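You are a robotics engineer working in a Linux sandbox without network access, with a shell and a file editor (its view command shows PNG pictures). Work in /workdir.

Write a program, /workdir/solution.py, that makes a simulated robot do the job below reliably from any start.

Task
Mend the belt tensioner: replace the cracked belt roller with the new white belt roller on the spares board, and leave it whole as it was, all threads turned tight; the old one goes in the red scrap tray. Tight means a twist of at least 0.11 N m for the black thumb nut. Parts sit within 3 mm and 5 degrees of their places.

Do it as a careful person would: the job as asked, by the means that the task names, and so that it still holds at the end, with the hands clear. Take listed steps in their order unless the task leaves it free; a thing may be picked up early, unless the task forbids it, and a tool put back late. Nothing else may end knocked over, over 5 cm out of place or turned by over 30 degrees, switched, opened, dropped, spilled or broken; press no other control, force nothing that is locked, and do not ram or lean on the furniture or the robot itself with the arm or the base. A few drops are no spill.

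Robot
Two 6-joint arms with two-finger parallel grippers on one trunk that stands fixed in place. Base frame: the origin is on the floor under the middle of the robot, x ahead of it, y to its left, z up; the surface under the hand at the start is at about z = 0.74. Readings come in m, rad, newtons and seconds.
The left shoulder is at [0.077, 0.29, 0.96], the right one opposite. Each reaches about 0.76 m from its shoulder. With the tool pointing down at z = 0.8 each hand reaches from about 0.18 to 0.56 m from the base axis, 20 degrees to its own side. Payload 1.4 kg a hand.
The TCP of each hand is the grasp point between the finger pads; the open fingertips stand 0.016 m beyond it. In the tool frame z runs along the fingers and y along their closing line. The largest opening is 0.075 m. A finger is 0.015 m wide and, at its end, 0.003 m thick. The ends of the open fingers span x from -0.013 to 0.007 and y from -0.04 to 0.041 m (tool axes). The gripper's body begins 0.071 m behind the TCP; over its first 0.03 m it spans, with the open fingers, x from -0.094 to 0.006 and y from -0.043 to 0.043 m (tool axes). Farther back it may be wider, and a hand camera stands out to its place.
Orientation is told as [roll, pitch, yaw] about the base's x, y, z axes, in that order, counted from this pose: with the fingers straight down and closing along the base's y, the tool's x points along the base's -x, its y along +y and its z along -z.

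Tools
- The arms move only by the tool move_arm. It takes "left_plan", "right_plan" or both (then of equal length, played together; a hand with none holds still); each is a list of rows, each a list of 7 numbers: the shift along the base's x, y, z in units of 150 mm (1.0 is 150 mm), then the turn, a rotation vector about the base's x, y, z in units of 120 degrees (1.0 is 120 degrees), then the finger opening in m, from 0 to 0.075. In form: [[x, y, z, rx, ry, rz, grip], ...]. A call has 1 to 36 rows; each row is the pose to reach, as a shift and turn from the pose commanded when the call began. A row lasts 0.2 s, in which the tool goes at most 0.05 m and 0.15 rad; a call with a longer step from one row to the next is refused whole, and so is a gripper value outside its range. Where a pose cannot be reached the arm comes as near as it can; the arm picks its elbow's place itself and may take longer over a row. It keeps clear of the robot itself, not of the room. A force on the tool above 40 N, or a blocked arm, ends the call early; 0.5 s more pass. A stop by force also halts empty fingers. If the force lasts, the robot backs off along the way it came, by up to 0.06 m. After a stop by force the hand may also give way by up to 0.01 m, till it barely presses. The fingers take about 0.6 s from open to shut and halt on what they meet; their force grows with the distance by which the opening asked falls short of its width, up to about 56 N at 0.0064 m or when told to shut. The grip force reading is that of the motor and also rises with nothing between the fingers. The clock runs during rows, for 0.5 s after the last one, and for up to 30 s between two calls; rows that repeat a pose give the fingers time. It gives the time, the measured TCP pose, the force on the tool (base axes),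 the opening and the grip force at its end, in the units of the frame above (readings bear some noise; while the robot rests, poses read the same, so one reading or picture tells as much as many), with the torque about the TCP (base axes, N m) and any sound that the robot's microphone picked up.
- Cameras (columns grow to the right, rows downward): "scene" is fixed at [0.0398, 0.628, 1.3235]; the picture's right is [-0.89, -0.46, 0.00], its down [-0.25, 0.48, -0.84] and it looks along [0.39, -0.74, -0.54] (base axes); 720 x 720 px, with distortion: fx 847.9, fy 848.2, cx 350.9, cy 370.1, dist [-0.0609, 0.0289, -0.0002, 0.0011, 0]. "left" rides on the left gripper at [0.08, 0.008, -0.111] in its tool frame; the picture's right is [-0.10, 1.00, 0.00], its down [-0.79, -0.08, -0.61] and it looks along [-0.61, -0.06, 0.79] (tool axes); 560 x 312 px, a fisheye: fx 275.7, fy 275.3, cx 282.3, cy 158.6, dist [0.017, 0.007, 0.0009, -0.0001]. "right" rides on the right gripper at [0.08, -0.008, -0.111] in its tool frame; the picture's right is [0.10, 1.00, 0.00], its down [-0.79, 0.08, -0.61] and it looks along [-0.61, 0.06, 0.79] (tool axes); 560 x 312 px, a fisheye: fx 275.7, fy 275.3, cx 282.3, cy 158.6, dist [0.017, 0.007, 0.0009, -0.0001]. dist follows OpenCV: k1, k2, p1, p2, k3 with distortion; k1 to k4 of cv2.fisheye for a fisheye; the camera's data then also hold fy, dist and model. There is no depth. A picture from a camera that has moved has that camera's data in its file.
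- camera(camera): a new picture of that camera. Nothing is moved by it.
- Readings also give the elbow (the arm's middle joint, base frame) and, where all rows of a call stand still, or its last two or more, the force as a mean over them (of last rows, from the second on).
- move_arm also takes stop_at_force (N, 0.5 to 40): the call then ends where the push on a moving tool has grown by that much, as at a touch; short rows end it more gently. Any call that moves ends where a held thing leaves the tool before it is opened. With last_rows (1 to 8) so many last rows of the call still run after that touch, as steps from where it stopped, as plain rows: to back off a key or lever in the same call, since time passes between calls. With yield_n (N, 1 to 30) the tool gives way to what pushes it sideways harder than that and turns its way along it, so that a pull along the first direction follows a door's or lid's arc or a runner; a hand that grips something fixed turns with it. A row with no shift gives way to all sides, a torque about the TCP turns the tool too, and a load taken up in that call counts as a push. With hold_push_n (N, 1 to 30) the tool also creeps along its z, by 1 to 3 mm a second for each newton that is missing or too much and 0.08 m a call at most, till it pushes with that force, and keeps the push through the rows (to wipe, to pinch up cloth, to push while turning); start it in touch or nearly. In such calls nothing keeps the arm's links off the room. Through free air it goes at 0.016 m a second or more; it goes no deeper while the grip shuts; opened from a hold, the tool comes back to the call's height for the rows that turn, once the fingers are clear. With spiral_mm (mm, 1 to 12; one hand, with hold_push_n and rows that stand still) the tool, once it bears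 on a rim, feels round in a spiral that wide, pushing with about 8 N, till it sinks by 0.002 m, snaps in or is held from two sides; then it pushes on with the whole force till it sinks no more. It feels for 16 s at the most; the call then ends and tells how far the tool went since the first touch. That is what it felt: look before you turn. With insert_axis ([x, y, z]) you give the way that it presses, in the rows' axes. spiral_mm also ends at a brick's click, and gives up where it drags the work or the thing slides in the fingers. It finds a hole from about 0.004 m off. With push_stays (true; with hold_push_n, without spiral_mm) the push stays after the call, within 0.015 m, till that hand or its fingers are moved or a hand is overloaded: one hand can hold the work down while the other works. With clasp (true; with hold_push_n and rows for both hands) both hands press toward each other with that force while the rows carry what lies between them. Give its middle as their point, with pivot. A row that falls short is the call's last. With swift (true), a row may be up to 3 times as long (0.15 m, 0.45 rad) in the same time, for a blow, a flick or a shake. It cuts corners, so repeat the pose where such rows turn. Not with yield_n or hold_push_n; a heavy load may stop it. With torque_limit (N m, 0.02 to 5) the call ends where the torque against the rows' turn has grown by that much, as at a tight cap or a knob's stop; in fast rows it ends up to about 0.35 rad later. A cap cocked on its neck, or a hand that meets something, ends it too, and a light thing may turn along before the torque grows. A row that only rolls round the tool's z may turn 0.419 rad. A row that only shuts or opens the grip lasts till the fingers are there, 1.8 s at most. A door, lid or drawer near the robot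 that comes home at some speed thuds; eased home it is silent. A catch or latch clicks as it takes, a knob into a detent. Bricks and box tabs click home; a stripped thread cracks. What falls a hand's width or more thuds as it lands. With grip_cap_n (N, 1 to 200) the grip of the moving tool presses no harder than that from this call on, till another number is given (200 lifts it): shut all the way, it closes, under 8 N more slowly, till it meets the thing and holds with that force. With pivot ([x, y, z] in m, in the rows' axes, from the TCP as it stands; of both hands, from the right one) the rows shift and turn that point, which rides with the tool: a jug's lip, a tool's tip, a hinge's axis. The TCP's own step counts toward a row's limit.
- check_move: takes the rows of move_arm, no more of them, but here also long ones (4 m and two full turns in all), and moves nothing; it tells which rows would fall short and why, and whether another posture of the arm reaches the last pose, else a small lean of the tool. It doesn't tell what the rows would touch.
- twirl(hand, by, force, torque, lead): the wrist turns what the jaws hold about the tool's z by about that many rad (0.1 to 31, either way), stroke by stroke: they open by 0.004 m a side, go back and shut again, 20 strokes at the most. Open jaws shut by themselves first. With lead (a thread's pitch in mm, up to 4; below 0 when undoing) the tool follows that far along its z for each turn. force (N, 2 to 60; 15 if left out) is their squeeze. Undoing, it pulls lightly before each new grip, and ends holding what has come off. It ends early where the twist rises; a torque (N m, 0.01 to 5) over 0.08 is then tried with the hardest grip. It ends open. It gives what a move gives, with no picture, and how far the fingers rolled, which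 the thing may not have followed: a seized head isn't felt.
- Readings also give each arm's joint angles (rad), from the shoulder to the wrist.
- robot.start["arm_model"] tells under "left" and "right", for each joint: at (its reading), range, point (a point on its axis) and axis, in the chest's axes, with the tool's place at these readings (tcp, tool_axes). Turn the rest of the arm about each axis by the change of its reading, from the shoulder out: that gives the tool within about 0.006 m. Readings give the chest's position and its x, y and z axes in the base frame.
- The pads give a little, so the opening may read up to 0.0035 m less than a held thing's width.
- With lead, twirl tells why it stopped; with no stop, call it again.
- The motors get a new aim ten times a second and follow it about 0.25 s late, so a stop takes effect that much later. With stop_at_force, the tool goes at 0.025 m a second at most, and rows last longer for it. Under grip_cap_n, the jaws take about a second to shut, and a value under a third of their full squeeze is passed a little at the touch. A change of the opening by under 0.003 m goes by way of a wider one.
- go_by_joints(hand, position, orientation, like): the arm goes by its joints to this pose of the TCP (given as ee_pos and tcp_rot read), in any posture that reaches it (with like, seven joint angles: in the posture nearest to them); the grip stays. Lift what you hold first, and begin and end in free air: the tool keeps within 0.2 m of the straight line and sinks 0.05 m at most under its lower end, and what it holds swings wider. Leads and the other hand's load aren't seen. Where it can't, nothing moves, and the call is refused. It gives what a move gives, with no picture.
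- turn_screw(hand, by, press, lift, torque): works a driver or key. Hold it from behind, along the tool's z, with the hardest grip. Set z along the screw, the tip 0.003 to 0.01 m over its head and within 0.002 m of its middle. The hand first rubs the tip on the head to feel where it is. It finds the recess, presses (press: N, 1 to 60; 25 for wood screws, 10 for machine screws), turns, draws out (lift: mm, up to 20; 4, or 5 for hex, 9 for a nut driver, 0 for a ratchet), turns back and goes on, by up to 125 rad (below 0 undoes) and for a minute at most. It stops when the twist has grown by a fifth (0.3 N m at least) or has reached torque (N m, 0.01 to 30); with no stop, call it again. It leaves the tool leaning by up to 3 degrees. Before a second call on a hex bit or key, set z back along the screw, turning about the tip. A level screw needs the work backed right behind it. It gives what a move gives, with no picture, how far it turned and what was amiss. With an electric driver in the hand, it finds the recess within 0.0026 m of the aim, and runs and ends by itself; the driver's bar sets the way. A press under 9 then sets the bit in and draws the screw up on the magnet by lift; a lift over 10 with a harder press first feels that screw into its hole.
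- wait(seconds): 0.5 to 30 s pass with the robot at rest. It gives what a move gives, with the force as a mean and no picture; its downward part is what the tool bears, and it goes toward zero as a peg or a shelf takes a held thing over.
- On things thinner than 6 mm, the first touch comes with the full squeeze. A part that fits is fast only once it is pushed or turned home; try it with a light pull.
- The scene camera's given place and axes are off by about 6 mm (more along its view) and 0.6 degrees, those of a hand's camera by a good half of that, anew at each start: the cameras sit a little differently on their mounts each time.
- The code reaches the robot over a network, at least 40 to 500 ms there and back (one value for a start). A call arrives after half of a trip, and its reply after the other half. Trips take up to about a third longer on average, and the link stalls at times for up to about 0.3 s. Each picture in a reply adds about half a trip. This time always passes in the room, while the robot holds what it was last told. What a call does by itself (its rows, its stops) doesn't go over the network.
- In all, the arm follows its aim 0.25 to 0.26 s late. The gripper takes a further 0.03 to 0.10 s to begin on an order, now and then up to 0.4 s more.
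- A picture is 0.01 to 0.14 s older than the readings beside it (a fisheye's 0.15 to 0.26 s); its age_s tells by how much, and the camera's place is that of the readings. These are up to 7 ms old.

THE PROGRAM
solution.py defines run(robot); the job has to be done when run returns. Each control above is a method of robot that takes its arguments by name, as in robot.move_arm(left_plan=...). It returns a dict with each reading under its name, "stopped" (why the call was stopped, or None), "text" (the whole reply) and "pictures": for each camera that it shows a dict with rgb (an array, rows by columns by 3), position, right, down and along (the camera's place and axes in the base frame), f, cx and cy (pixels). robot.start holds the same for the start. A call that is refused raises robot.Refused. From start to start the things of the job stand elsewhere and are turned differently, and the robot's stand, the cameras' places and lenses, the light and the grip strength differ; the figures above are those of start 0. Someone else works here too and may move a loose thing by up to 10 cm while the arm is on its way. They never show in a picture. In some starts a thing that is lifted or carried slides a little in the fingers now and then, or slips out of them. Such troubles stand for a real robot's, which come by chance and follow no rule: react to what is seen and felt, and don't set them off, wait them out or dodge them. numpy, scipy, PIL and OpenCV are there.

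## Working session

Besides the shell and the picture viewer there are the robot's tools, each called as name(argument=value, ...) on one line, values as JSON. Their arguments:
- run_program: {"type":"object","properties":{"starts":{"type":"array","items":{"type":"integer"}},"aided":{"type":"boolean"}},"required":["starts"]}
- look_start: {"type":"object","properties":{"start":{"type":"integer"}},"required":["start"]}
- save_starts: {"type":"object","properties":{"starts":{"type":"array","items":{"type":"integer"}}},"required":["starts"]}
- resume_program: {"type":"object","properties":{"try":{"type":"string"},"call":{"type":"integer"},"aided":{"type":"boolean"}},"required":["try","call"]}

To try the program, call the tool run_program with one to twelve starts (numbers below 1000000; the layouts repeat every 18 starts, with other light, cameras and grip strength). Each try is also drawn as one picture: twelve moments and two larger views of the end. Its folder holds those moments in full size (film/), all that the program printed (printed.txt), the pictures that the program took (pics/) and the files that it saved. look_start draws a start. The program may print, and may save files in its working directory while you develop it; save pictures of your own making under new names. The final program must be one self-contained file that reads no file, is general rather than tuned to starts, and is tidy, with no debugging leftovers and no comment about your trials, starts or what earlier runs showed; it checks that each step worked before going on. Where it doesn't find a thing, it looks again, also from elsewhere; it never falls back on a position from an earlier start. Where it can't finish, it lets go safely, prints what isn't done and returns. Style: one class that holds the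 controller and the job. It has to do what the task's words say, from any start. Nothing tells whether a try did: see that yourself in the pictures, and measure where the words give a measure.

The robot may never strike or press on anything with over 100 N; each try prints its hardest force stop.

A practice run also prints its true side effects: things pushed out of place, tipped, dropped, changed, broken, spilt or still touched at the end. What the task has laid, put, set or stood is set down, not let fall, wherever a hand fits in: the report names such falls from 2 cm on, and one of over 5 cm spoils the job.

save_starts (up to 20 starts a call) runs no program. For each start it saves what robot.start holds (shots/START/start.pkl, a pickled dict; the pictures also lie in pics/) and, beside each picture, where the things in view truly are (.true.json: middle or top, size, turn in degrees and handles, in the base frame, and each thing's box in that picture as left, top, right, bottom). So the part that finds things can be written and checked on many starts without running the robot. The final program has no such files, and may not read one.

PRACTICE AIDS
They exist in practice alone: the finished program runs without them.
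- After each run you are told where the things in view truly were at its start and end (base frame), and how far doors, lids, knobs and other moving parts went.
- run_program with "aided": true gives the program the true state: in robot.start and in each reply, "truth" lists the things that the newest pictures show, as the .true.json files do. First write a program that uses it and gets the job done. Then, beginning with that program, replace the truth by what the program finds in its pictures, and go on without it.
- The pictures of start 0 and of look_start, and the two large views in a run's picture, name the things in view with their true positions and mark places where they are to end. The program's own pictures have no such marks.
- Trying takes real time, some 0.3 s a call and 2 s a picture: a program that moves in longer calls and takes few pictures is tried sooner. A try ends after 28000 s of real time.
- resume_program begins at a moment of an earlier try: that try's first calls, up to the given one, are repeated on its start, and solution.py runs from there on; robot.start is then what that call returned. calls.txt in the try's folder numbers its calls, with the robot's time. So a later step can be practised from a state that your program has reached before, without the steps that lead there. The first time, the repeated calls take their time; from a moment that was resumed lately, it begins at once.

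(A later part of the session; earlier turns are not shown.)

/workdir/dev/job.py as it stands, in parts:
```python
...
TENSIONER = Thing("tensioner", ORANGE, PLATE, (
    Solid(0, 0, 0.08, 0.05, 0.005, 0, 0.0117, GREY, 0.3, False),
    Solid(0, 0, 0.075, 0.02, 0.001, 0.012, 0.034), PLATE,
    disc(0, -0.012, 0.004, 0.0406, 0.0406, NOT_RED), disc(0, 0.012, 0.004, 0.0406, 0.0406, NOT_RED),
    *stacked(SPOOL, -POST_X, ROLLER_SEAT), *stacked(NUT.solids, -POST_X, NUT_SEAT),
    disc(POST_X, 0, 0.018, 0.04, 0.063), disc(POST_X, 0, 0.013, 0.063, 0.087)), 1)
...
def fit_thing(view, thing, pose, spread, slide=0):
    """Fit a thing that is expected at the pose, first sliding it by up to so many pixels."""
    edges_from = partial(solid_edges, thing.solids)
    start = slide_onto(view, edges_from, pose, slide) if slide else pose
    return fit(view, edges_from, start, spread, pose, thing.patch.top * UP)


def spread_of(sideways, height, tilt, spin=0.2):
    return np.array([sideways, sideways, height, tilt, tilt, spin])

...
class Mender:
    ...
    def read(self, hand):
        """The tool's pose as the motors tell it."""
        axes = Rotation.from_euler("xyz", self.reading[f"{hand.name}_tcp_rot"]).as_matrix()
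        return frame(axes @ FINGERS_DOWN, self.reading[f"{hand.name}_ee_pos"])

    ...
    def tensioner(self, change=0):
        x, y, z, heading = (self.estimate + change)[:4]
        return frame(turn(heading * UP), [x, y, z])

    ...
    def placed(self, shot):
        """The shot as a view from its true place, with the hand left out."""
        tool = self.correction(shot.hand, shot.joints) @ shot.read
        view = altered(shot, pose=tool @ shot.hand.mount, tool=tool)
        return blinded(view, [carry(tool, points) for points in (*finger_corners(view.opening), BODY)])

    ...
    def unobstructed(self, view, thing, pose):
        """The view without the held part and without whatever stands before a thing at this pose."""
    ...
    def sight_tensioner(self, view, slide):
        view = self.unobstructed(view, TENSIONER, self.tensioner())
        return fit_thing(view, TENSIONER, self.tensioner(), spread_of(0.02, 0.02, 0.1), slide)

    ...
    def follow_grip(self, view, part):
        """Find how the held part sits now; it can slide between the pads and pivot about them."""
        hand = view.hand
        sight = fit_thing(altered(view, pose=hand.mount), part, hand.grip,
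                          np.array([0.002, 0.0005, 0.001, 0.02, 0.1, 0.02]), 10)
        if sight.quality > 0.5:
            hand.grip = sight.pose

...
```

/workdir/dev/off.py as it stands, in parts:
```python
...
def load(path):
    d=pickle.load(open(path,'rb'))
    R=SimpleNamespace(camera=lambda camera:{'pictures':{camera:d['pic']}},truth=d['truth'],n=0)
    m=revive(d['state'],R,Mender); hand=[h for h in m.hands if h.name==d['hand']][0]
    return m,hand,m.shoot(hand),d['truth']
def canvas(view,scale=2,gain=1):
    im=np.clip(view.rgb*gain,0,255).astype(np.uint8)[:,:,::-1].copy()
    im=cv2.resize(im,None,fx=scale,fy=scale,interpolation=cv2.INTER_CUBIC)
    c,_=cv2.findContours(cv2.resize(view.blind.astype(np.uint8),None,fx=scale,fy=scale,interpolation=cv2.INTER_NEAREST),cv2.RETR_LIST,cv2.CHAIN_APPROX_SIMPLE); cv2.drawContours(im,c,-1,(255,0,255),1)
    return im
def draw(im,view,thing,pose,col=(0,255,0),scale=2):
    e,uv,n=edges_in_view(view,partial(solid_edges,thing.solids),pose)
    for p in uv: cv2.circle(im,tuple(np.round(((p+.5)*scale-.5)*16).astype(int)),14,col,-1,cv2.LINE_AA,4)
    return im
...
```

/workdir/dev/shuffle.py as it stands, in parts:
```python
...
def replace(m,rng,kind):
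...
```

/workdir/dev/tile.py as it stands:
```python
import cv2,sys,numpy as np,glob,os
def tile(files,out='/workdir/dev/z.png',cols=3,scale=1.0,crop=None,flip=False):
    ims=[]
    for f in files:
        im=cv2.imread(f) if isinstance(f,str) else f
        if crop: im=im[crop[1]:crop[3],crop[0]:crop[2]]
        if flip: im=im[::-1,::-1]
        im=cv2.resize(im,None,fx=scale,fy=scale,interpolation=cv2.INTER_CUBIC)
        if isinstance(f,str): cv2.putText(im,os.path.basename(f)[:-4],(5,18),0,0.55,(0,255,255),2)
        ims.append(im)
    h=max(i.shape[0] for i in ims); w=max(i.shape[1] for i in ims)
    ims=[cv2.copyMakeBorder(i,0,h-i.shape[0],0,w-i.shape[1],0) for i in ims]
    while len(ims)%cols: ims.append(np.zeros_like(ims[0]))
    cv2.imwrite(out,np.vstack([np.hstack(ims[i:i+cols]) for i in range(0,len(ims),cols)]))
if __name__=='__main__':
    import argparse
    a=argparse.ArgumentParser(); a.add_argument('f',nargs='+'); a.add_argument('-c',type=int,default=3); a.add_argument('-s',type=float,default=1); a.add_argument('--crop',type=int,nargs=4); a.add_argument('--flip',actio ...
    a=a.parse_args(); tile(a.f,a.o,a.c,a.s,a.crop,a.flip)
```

```bash
cd /workdir; cat > dev/marg.py <<'E'
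import glob,re,sys,numpy as np,collections
np.set_printoptions(precision=2,suppress=True,linewidth=200)
Q=collections.defaultdict(list); n=0
for f in sorted(sum([glob.glob(f'/workdir/runs/{r}_start*/log.txt') for r in sys.argv[1:]],[])):
    n+=1; L=open(f).read().split('\n'); tag=f.split('/')[-2].replace('_start','/'); step=''
    for i,l in enumerate(L):
        if '>>>' in l: step=l.split()[3]
        m=re.search(r'locate (.*?) q (\S+)/(\d+) z \S+ ?(?:err \[(.*?)\])?',l)
        if m:
            e=np.abs(np.array(m.group(4).split(),float)[:2]).max() if m.group(4) else 99
            Q['locate '+m.group(1)+(' there' if e<8 else ' gone')].append((float(m.group(2)),tag+':'+l.split()[0]))
        m=re.search(r'fix (\w+) q (\S+)/(\d+)',l)
        if m and step!='survey' and int(m.group(3))>=60: Q['fix '+step].append((float(m.group(2)),tag+':'+l.split()[0]))
        m=re.search(r'grip q (\S+)/(\d+)',l)
        if m: Q['grip '+step].append((float(m.group(1)),tag+':'+l.split()[0]))
print(n,'logs')
for k in sorted(Q):
    a=sorted(Q[k]); q=np.array([x for x,_ in a]); print(f'{k:32s}',len(q),np.percentile(q,[0,1,5,50,100]),*(a[-2:] if 'gone' in k else a[:3]))
E
python3 dev/marg.py 019 020 022 023
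```

```text
48 logs
fix fit_new_roller               466 [0.61 0.73 0.79 0.98 1.  ] (0.61, '020/2345:173') (0.67, '020/300006:167') (0.69, '020/2345:169')
fix remove_nut                   1158 [0.47 0.7  0.74 0.97 1.  ] (0.47, '020/2345:145') (0.58, '020/123458:126') (0.59, '019/14:124')
fix scrap_old_roller             339 [0.73 0.8  0.88 0.98 1.  ] (0.73, '019/16:153') (0.79, '023/3017:239') (0.8, '020/900016:153')
fix screw_nut_down               934 [0.76 0.79 0.85 0.96 1.  ] (0.76, '023/3015:359') (0.77, '019/90210:224') (0.77, '023/3017:327')
fix start_nut                    437 [0.56 0.61 0.79 0.97 1.  ] (0.56, '020/123458:192') (0.57, '020/123458:187') (0.58, '019/14:185')
grip fit_new_roller              358 [0.43 0.55 0.6  0.74 0.89] (0.43, '020/200002:186') (0.53, '023/3019:252') (0.54, '019/5903:186')
grip remove_nut                  195 [0.63 0.67 0.89 1.   1.  ] (0.63, '019/777777:131') (0.66, '019/777777:133') (0.67, '020/700001:117')
grip scrap_old_roller            148 [0.6  0.63 0.65 0.81 0.99] (0.6, '020/700001:142') (0.63, '023/3006:227') (0.63, '023/3013:230')
grip start_nut                   294 [0.67 0.81 0.88 1.   1.  ] (0.67, '019/777777:269') (0.74, '020/700001:246') (0.78, '022/2004:204')
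grip survey                      30 [0.55 0.56 0.6  0.78 0.95] (0.55, '023/3019:78') (0.6, '023/3022:74') (0.61, '023/3023:72')
locate cracked roller gone       4 [0.65 0.65 0.66 0.71 0.81] (0.71, '020/700001:185') (0.81, '022/2008:151')
locate cracked roller there      253 [0.61 0.68 0.79 0.98 1.  ] (0.61, '019/3577:191') (0.61, '020/900016:153') (0.64, '022/2010:153')
locate scrap tray gone           3 [0.48 0.48 0.48 0.48 0.82] (0.48, '020/700001:142') (0.82, '019/5903:158')
locate scrap tray there          46 [0.71 0.74 0.79 0.98 1.  ] (0.71, '020/700001:190') (0.77, '023/3014:232') (0.78, '020/500005:147')
locate spares board there        3 [0.94 0.94 0.95 1.   1.  ] (0.94, '023/3014:76') (1.0, '023/3006:72') (1.0, '023/3013:76')
locate thumb nut gone            9 [0.05 0.05 0.05 0.17 0.26] (0.23, '020/300006:433') (0.26, '019/2345:148')
locate thumb nut there           2184 [0.   0.87 0.91 0.98 1.  ] (0.0, '022/2010:226') (0.0, '022/2010:254') (0.79, '023/3007:309')
locate white roller gone         11 [0.07 0.07 0.08 0.13 0.81] (0.75, '022/2006:277') (0.81, '020/2345:175')
locate white roller there        264 [0.53 0.69 0.74 0.91 1.  ] (0.53, '023/3014:84') (0.66, '023/3007:239') (0.68, '022/2008:160')
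```

```bash
cd /workdir/dev; cat > /tmp/t.py <<'E'
import sys; sys.path.insert(0,'/workdir/dev')
from off import *
ims=[]
for p in ['020_start300006/v/0423','020_start2345/v/0173','020_start123458/v/0192','020_start2345/v/0145']:
    m,h,shot,tr=load(f'/workdir/runs/{p}.pkl'); v=m.placed(shot)
    if h.held: m.follow_grip(v,h.held)
    s=m.sight_tensioner(v,10); w=m.unobstructed(v,TENSIONER,m.tensioner()); im=canvas(w); draw(im,w,TENSIONER,s.pose)
    q=[round(fit_thing(w,TENSIONER._replace(solids=tuple(x if i in k else x._replace(cue=None) for i,x in enumerate(TENSIONER.solids))),s.pose,spread_of(1e-6,1e-6,1e-6,1e-6)).quality,2) for k in ([0],[2],[3,4],[9,10])]
    print(p,round(s.quality,2),s.count,'foot, plate, holes, nut',q); ims.append(im)
tile(ims,'/workdir/dev/z.png',2,0.8)
E
python3 /tmp/t.py
```

```text
020_start300006/v/0423 0.67 169 foot, plate, holes, nut [np.float64(0.94), np.float64(0.56), np.float64(0.5), np.float64(0.91)]
020_start2345/v/0173 0.61 63 foot, plate, holes, nut [0.0, np.float64(0.63), np.float64(0.5), 0.0]
020_start123458/v/0192 0.56 116 foot, plate, holes, nut [np.float64(0.77), np.float64(0.5), np.float64(0.33), np.float64(0.7)]
020_start2345/v/0145 0.47 83 foot, plate, holes, nut [np.float64(0.0), np.float64(0.43), np.float64(0.53), 0.0]
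```

View /workdir/dev/z.png

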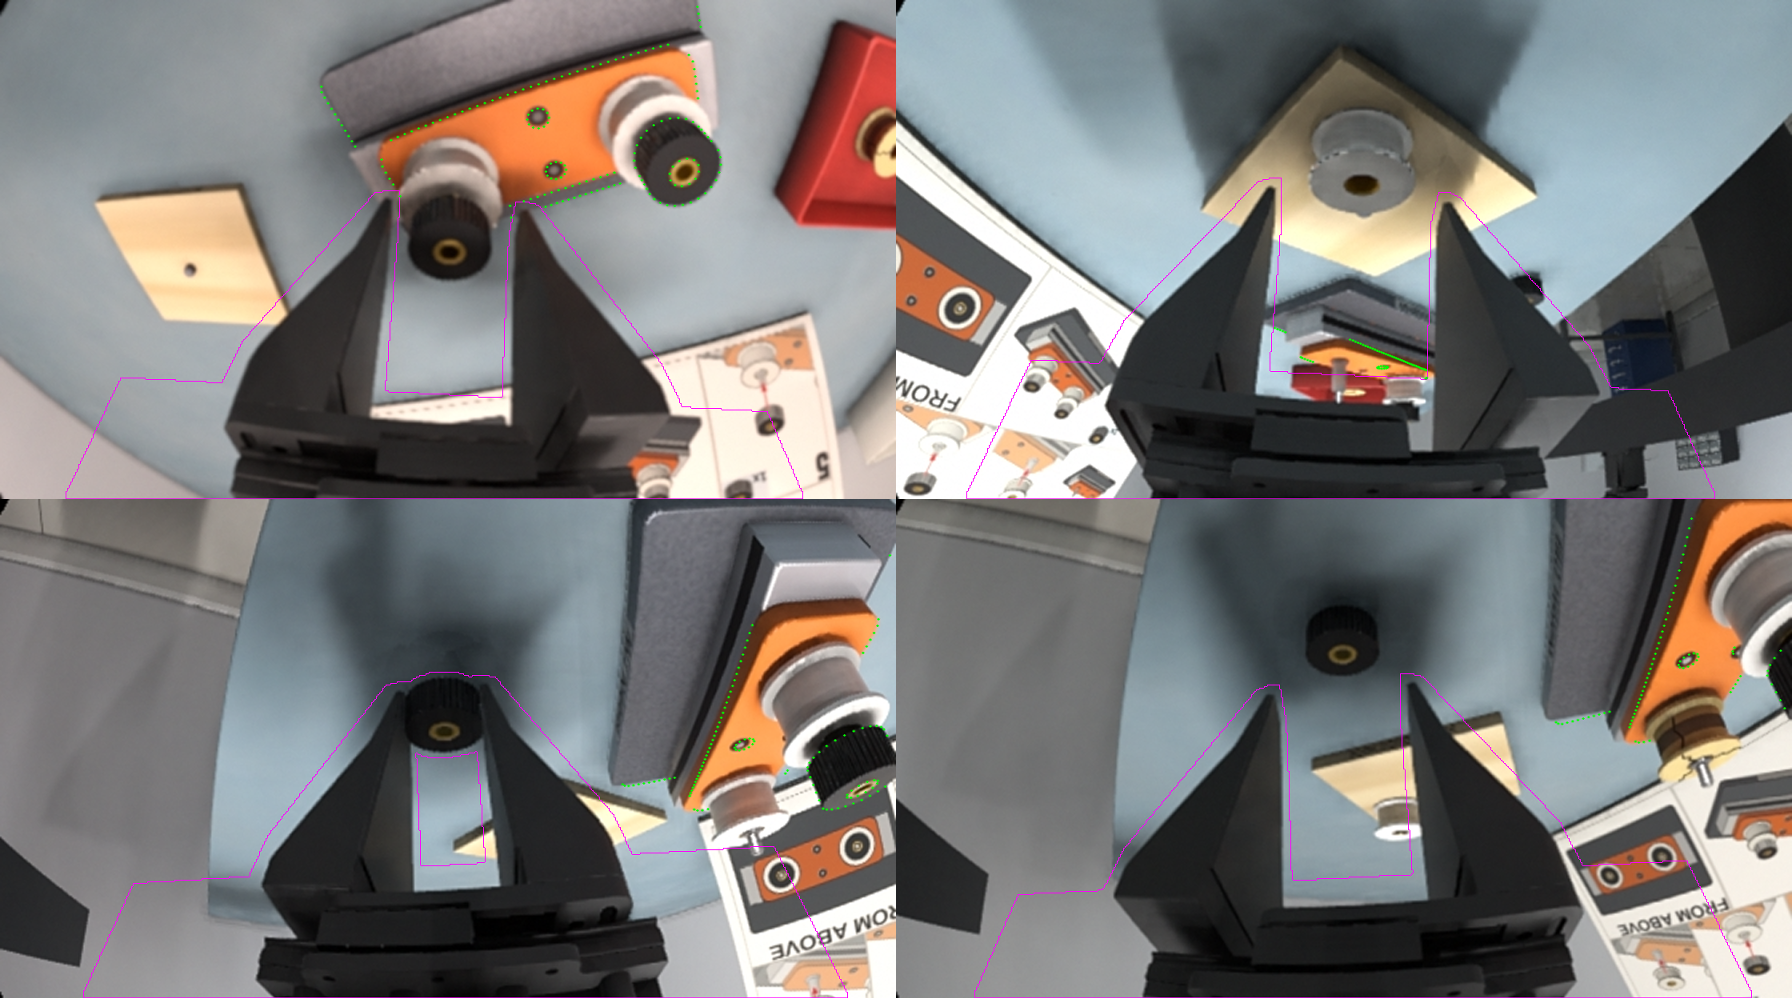

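```bash
cd /workdir; cmp solution.py dev/job.py && echo same; wc solution.py; sed -n 1,330p solution.py
```

```text
same
 1310  7647 64907 solution.py
"""Mend the belt tensioner: swap its cracked roller for the new one.

The arms' readings are off by centimetres, so the hand cameras guide every step.
Edge models of the things are fitted to the pictures, and each sight of the
tensioner also refines an error model of the arm that looked.

Lengths are in m and angles in rad. A pose is a 4 x 4 matrix in the base frame;
a thing's own frame stands on the middle of its underside.
"""
from collections import namedtuple
from functools import lru_cache, partial
from types import SimpleNamespace

import cv2
import numpy as np
from numpy.linalg import inv, norm
from scipy.ndimage import binary_opening, distance_transform_edt, gaussian_filter1d, maximum_filter
from scipy.spatial.transform import Rotation

DEG = np.pi / 180
ORIGIN = np.zeros(3)
UP = np.array([0.0, 0.0, 1.0])
FINGERS_DOWN = np.diag([-1.0, 1.0, -1.0])

# ---------------------------------------------------------------- the things

# An upright prism with a rounded rectangular outline. Where it has a cue, its
# outline is sought in pictures: cue . rgb is greater inside than outside.
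Solid = namedtuple("Solid", "x y half_x half_y radius bottom top cue weight front",
                   defaults=(None, 1.0, True))
# A thing is searched for by the colour and shape of its patch, then fitted by its solids.
# Unless it is round, it looks the same in so many headings.
Thing = namedtuple("Thing", "name colour patch solids headings", defaults=(0,))


def disc(x, y, radius, *rest):
    return Solid(x, y, radius, radius, radius, *rest)


def stacked(solids, x, z):
    return tuple(s._replace(x=x, bottom=s.bottom + z, top=s.top + z) for s in solids)


ANY, DARK, BLUE, NOT_BLUE = (0, 0, 0), (-0.33, -0.33, -0.33), (0, 0, 1), (0, 0, -1)
RED, NOT_RED, YELLOW, GREY = (1, -1, 0), (-1, 0, 0), (1, 0, -1), (0.95, -1.05, -0.05)

# Mean and spread of log(r / g), log(b / g) and log(g), all relative to the table.
TABLE_COLOUR = (0, 0, -0.05), (0.05, 0.05, 0.3)
ORANGE = (0.57, -0.62, -0.15), (0.13, 0.15, 0.4)
SCARLET = (1.0, -0.1, -0.8), (0.2, 0.15, 0.5)
WOOD = (0.19, -0.26, 0.15), (0.06, 0.07, 0.3)
WHITE = (0.08, -0.05, 0.42), (0.08, 0.08, 0.2)
BROWN = (0.2, -0.35, -0.25), (0.08, 0.1, 0.35)
BLACK = (0.09, -0.03, -1.1), (0.1, 0.1, 0.35)
SHADE = 0.8   # by how much the hand's shadow lowers log(g)

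TABLE_Z = 0.74
POST_X = 0.038        # the cracked roller's post, along the tensioner
ROLLER_SEAT = 0.043   # heights on that post, above the table
NUT_SEAT = 0.064      # also the top of the shoulder that the roller slides over
STUD_TOP = 0.073
THREAD_LENGTH = 0.006
PITCH = 0.001
LOOSENING_GRIP = 40   # N
SEATING_TWIST = 0.15  # N m: the rise that tells that the nut has come down on its seat
TIGHT_TWIST = 0.33    # N m as read: well over the 0.11 asked, with the joints' friction on top
ATTEMPTS = 10

SPOOL = (disc(0, 0, 0.018, 0, 0.0025), disc(0, 0, 0.015, 0.0025, 0.0175),
         disc(0, 0, 0.018, 0.0175, 0.02))
NEW_ROLLER = Thing("white roller", WHITE, disc(0, 0, 0.018, 0, 0.018), SPOOL + (
    disc(0, 0, 0.018, 0.0025, 0.0025, BLUE, 0.5), disc(0, 0, 0.018, 0.02, 0.02, ANY),
    disc(0, 0, 0.0055, 0.02, 0.02, NOT_BLUE)))
OLD_ROLLER = Thing("cracked roller", BROWN, disc(0, 0, 0.02, 0, 0.012), (
    disc(0, 0, 0.018, 0, 0.0025, ANY), SPOOL[1], SPOOL[2],
    disc(0, 0, 0.018, 0.02, 0.02, ANY), disc(0, 0, 0.0055, 0.02, 0.02, DARK, 0.5)))
ROLLERS = (OLD_ROLLER, NEW_ROLLER)
NUT = Thing("thumb nut", BLACK, disc(0, 0, 0.014, 0, 0.01), (
    disc(0, 0, 0.008, 0, 0.0047), disc(0, 0, 0.0128, 0.0047, 0.016, DARK, 0.7),
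    disc(0, 0, 0.005, 0.0163, 0.0163, YELLOW)))
PLATE = Solid(0, 0, 0.0619, 0.0219, 0.008, 0.0338, 0.04, RED)
TENSIONER = Thing("tensioner", ORANGE, PLATE, (
    Solid(0, 0, 0.08, 0.05, 0.005, 0, 0.0117, GREY, 0.3, False),
    Solid(0, 0, 0.075, 0.02, 0.001, 0.012, 0.034), PLATE,
    disc(0, -0.012, 0.004, 0.0406, 0.0406, NOT_RED), disc(0, 0.012, 0.004, 0.0406, 0.0406, NOT_RED),
    *stacked(SPOOL, -POST_X, ROLLER_SEAT), *stacked(NUT.solids, -POST_X, NUT_SEAT),
    disc(POST_X, 0, 0.018, 0.04, 0.063), disc(POST_X, 0, 0.013, 0.063, 0.087)), 1)
TRAY = Thing("scrap tray", SCARLET, Solid(0, 0, 0.065, 0.055, 0.005, 0, 0.018),
             (Solid(0, 0, 0.065, 0.055, 0.005, 0, 0.03, RED),), 2)
TRAY_FLOOR = 0.004
TRAY_WALLS = (Solid(0, 0, 0.065, 0.055, 0, 0, TRAY_FLOOR),
              *(Solid(x, 0, 0.003, 0.055, 0, 0, 0.03) for x in (-0.062, 0.062)),
              *(Solid(0, y, 0.065, 0.003, 0, 0, 0.03) for y in (-0.052, 0.052)))
BOARD = Thing("spares board", WOOD, Solid(0, 0, 0.055, 0.055, 0.001, 0, 0.009),
              (Solid(0, 0, 0.055, 0.055, 0.001, 0.009, 0.009, YELLOW),
               Solid(0, 0, 0.055, 0.055, 0.001, 0, 0.009), disc(0, 0, 0.004, 0.009, 0.015)), 4)

# How a part is held: its width, the grasp point's height on it, the squeeze and the opening.
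Hold = namedtuple("Hold", "width height force opening")
HOLDS = {NUT: Hold(0.0256, 0.0125, 25, 0.042), NEW_ROLLER: Hold(0.036, 0.017, 45, 0.056),
         OLD_ROLLER: Hold(0.036, 0.017, 45, 0.056)}

# ---------------------------------------------------------------- the hands

JOINTS = [0, 1, 3, 4, 5, 6]
ROW_UNITS = np.repeat([0.15, 120 * DEG], 3)
# An arm's errors: each joint's offset and scale, then a shift and turn of the tool.
ARM_SPREAD = np.repeat([0.035, 0.015, 0.002, 0.005], [6, 6, 3, 3])
TRAVEL_HEIGHT = 0.125
FULLY_OPEN = 0.075
GRASP_POINT = np.array([-0.001, 0.0, 0.007])
BODY = np.array([(x, y, z) for x in (-0.094, 0.008) for y in np.linspace(-0.07, 0.07, 5)
                 for z in (-0.066, -0.1)])
LEANS = np.arange(5, 41, 5) * DEG       # of the fingers, away from the robot
SWINGS = np.arange(-90, 91, 10) * DEG   # of the hand, from straight out
# Silhouettes of the left hand's two open fingers in mm: the outer edge as
# (thickness, z) at x = 6, the pad's slanted edge as (x, z). The right hand mirrors them.
FINGER_BACKS = {
    -1: [(3.23, 11.91), (4.56, 4.55), (6.05, -4.11), (7.53, -11.97), (10.54, -19.24),
         (14.73, -29.2), (18.52, -38.26)],
    1: [(4.13, 8.21), (5.64, 0.04), (7.02, -8.7), (9.73, -17.07), (13.05, -24.63),
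        (17.28, -34.87), (21.24, -44.32)]}
FINGER_PADS = {
    -1: [(-4.27, 15.05), (-6.32, 13.55), (-11.16, 8.05), (-15.79, 3.05), (-20.87, -3.95),
         (-24.8, -9.97), (-30.79, -18.96)],
    1: [(-2.85, 13.7), (-5.4, 12.18), (-10.08, 6.66), (-14.91, 1.65), (-19.51, -5.36),
        (-22.85, -11.36), (-28.14, -20.36)]}
# Places to look from, for the left hand: x, y, height above the table, lean, heading.
LOOKOUTS = [(0.27, 0.16, 0.25, 0, 0), (0.30, 0.05, 0.24, 0, -15 * DEG),
            (0.30, 0.30, 0.25, 0, -10 * DEG), (0.39, 0.16, 0.21, 5 * DEG, -20 * DEG),
            (0.33, 0.08, 0.21, 0, -70 * DEG)]
STAND = (0.18, 0.88)   # the robot's own stand reaches this far ahead and this high
PARKING = (0.28, 0.36, 0.26, 0, 0)

# The table as a map of square cells.
CELL = 0.002
MAP_X, MAP_Y = np.meshgrid(np.arange(0.12, 0.76, CELL), np.arange(-0.56, 0.56, CELL), indexing="ij")
MAP = np.dstack([MAP_X, MAP_Y])
WORK_AREA = (MAP_X > 0.28) & (MAP_X < 0.55) & (np.abs(MAP_Y) < 0.3)

Setback = type("Setback", (Exception,), {"__doc__": "A step went wrong and has to be begun again."})

# ---------------------------------------------------------------- geometry


def turn(vector):
    return cv2.Rodrigues(np.array(vector, float))[0]


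def frame(axes=np.eye(3), origin=ORIGIN):
    pose = np.eye(4)
    pose[:3, :3], pose[:3, 3] = axes, origin
    return pose


def carry(pose, points):
    return np.asarray(points) @ pose[:3, :3].T + pose[:3, 3]


def raised(pose, height):
    return frame(origin=height * UP) @ pose


def moved(pose, step, about=ORIGIN):
    """The pose shifted by step[:3] and turned by step[3:] about a point of its own frame."""
    axes, pivot = turn(step[3:]), carry(pose, about)
    return frame(axes, pivot - axes @ pivot + step[:3]) @ pose


def gap(goal, pose, about=ORIGIN):
    """The step with which moved() takes the pose to the goal."""
    return np.r_[carry(goal, about) - carry(pose, about),
                 Rotation.from_matrix(goal[:3, :3] @ pose[:3, :3].T).as_rotvec()]


def slant(pose):
    return np.arccos(np.clip(pose[2, 2], -1, 1))


def swivel(start, end):
    """The least rotation from one unit vector to another."""
    axis = np.cross(start, end)
    return turn(axis / (norm(axis) + 1e-12) * np.arctan2(norm(axis), start @ end))


def hand_axes(lean, heading):
    return turn(heading * UP) @ turn([0, -lean, 0]) @ FINGERS_DOWN


def line(start, end, pace=0.03):
    step = gap(end, start)
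    count = int(np.ceil(max(norm(step[:3]) / pace, norm(step[3:]) / 0.12, 1)))
    return [moved(start, step * k / count) for k in range(1, count + 1)]


def forward(chain, joints):
    """The tool's pose at these joint angles, and the joints' axes and points."""
    pose, axes, points = np.eye(4), [], []
    for axis, point, angle in zip(chain.axes, chain.points, joints - chain.zero):
        axes.append(pose[:3, :3] @ axis)
        points.append(carry(pose, point))
        rotation = turn(axis * angle)
        pose = pose @ frame(rotation, point - rotation @ point)
    return pose @ chain.tool, np.array(axes), np.array(points)


def backward(chain, goal, joints):
    """Joint angles that bring the tool as near to the goal as it comes, and the rest of the way."""
    for _ in range(14):
        pose, axes, points = forward(chain, joints)
        miss = gap(goal, pose)
        if norm(miss) < 2e-4:
            break
        rates = np.c_[np.cross(axes, pose[:3, 3] - points), axes].T
        step = rates.T @ np.linalg.solve(rates @ rates.T + 1e-5 * np.eye(6), miss)
        joints = joints + step * min(1, 0.5 / np.abs(step).max())
    return joints, norm(miss)


def grip_on(part, lean):
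    """The part's pose in the frame of a tool that holds it with this lean."""
    axes = hand_axes(lean, 0)
    return inv(frame(axes, HOLDS[part].height * UP - axes @ GRASP_POINT))


def finger_corners(opening):
    """The corners of the two fingers, in the tool frame."""
    corners = np.array([(7, 0, 16), (7, 4, 14), (-6, 0, 16), (-12, 0, 9), (-60, 0, -65),
                        (7, 25, -50), (7, 27, -70), (7, 0, -70)]) / 1000 + [0, opening / 2, 0]
    return corners, corners * [1, -1, 1]


@lru_cache(None)
def hand_points(opening):
    """Points all over the fingers, the gripper's body and its camera, in the tool frame."""
    parts = [np.linspace(corners[a], corners[b], 7) for corners in finger_corners(opening)
             for a, b in ((0, 7), (1, 5), (2, 4), (5, 6))]
    for xs, ys, zs in (((-0.094, 0.008), (-0.05, 0.05), (-0.1, -0.071)),
                       ((0.065, 0.108), (-0.025, 0.025), (-0.14, -0.098))):
        grid = np.meshgrid(np.linspace(*xs, 5), np.linspace(*ys, 5), zs)
        parts.append(np.stack(grid, -1).reshape(-1, 3))
    return np.vstack(parts)

# ---------------------------------------------------------------- solids and their edges


def distance_beside(solid, points):
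    """How far points lie outside the solid's outline, seen from above."""
    beyond = (np.abs(points[..., :2] - [solid.x, solid.y])
              - [solid.half_x - solid.radius, solid.half_y - solid.radius])
    return norm(np.maximum(beyond, 0), axis=-1) + np.minimum(beyond.max(-1), 0) - solid.radius


@lru_cache(None)
def outline(solid):
    """Points round the solid's outline, about 3 mm apart, and their outward normals."""
    straight = np.array([solid.half_x, solid.half_y]) - solid.radius
    arc_count = max(3, round(solid.radius * np.pi / 2 / 0.003))
    points, normals = [], []
    for k, signs in enumerate([(1, 1), (-1, 1), (-1, -1), (1, -1)]):
        angles = (k + (np.arange(arc_count) + 0.5) / arc_count) * np.pi / 2
        normals.append(np.c_[np.cos(angles), np.sin(angles)])
        points.append(straight * signs + solid.radius * normals[-1])
        length = 2 * straight[k % 2]
        count = round(length / 0.003)
        outward = np.array([np.cos((k + 1) * np.pi / 2), np.sin((k + 1) * np.pi / 2)])
        along = np.outer((np.arange(count) + 0.5) * length / max(count, 1), [-outward[1], outward[0]])
        normals.append(np.tile(outward, (count, 1)))
        points.append(straight * signs + solid.radius * outward + along)
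    flat = [(0, 0), (0, 1)]
    return np.pad(np.vstack(points) + [solid.x, solid.y], flat), np.pad(np.vstack(normals), flat)


def hides(solid, points, eye):
    """Which points the solid covers, seen from the eye."""
    rays = eye - points
    rise = np.where(np.abs(rays[:, 2:]) < 1e-6, 1e-6, rays[:, 2:])
    span = np.sort(([solid.bottom, solid.top + 0.0007] - points[:, 2:]) / rise, 1).clip(0, 1)
    steps = span[:, :1] + np.diff(span) * np.linspace(0.02, 1, 14)
    nearest = distance_beside(solid, points[:, None] + steps[..., None] * rays[:, None]).min(1)
    return (np.diff(span)[:, 0] > 1e-4) & (points[:, 2] < solid.top - 1e-4) & (nearest < 0.0007)


def solid_edges(solids, eye):
    """The visible edges, as rows of point, tangent, outward direction, cue and weight."""
    rows = []
    for solid in (s for s in solids if s.cue):
        points, normals = outline(solid)
        facing = (((eye - points) * normals).sum(1) > 0) & (solid.top > solid.bottom)
        points = points + np.outer(np.where(facing, solid.bottom, solid.top), UP)
        edges = np.c_[points, np.cross(UP, normals), normals][~facing | solid.front]
        if solid.half_x == solid.radius and solid.top - solid.bottom > 0.005:
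            sight = (eye - [solid.x, solid.y, 0]) * [1, 1, 0]
            angle = np.arccos(min(1, solid.radius / norm(sight)))
            for normal in (turn(sign * angle * UP) @ sight / norm(sight) for sign in (-1, 1)):
                foot = solid.radius * normal + [solid.x, solid.y, 0]
                heights = np.linspace(solid.bottom + 0.002, solid.top - 0.002, 4)
                edges = np.vstack([edges, [np.r_[foot + z * UP, UP, normal] for z in heights]])
        for other in solids:
            if other is not solid and other.top > other.bottom:
                edges = edges[~hides(other, edges[:, :3], eye)]
        rows.append(np.c_[edges, np.tile([*solid.cue, solid.weight], (len(edges), 1))])
    return np.vstack(rows)


def finger_edges(side):
    """The edges of a hand's open fingers, in the rows of solid_edges()."""
    rows = []
    for finger in (-1, 1):
        outward = np.array([0, side * finger, 0])
        back, pad = np.array(FINGER_BACKS[finger]) / 1000, np.array(FINGER_PADS[finger]) / 1000
        for corners, normal in ((np.outer(back[:, 1], UP) + np.outer(back[:, 0], outward)
                                 + [0.006, 0, 0], outward),
                                (np.insert(pad, 1, 0, axis=1), -outward)):
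            corners = corners + outward * FULLY_OPEN / 2
            for start, along in zip(corners, np.diff(corners, axis=0)):
                rows += [np.r_[start + along * share, along / norm(along), normal, DARK, 1]
                         for share in (0.125, 0.375, 0.625, 0.875)]
    return np.array(rows)

# ---------------------------------------------------------------- pictures


def make_view(picture):
    axes = Rotation.from_matrix(np.array([picture[k] for k in ("right", "down", "along")]).T)
    rgb = picture["rgb"].astype(np.float32)
    return SimpleNamespace(rgb=rgb, pose=frame(axes.as_matrix(), picture["position"]),
                           focal=np.array([picture["f"], picture["fy"]]), lens=picture["dist"],
                           centre=np.array([picture["cx"], picture["cy"]]),
                           blind=np.zeros(rgb.shape[:2], bool))
```

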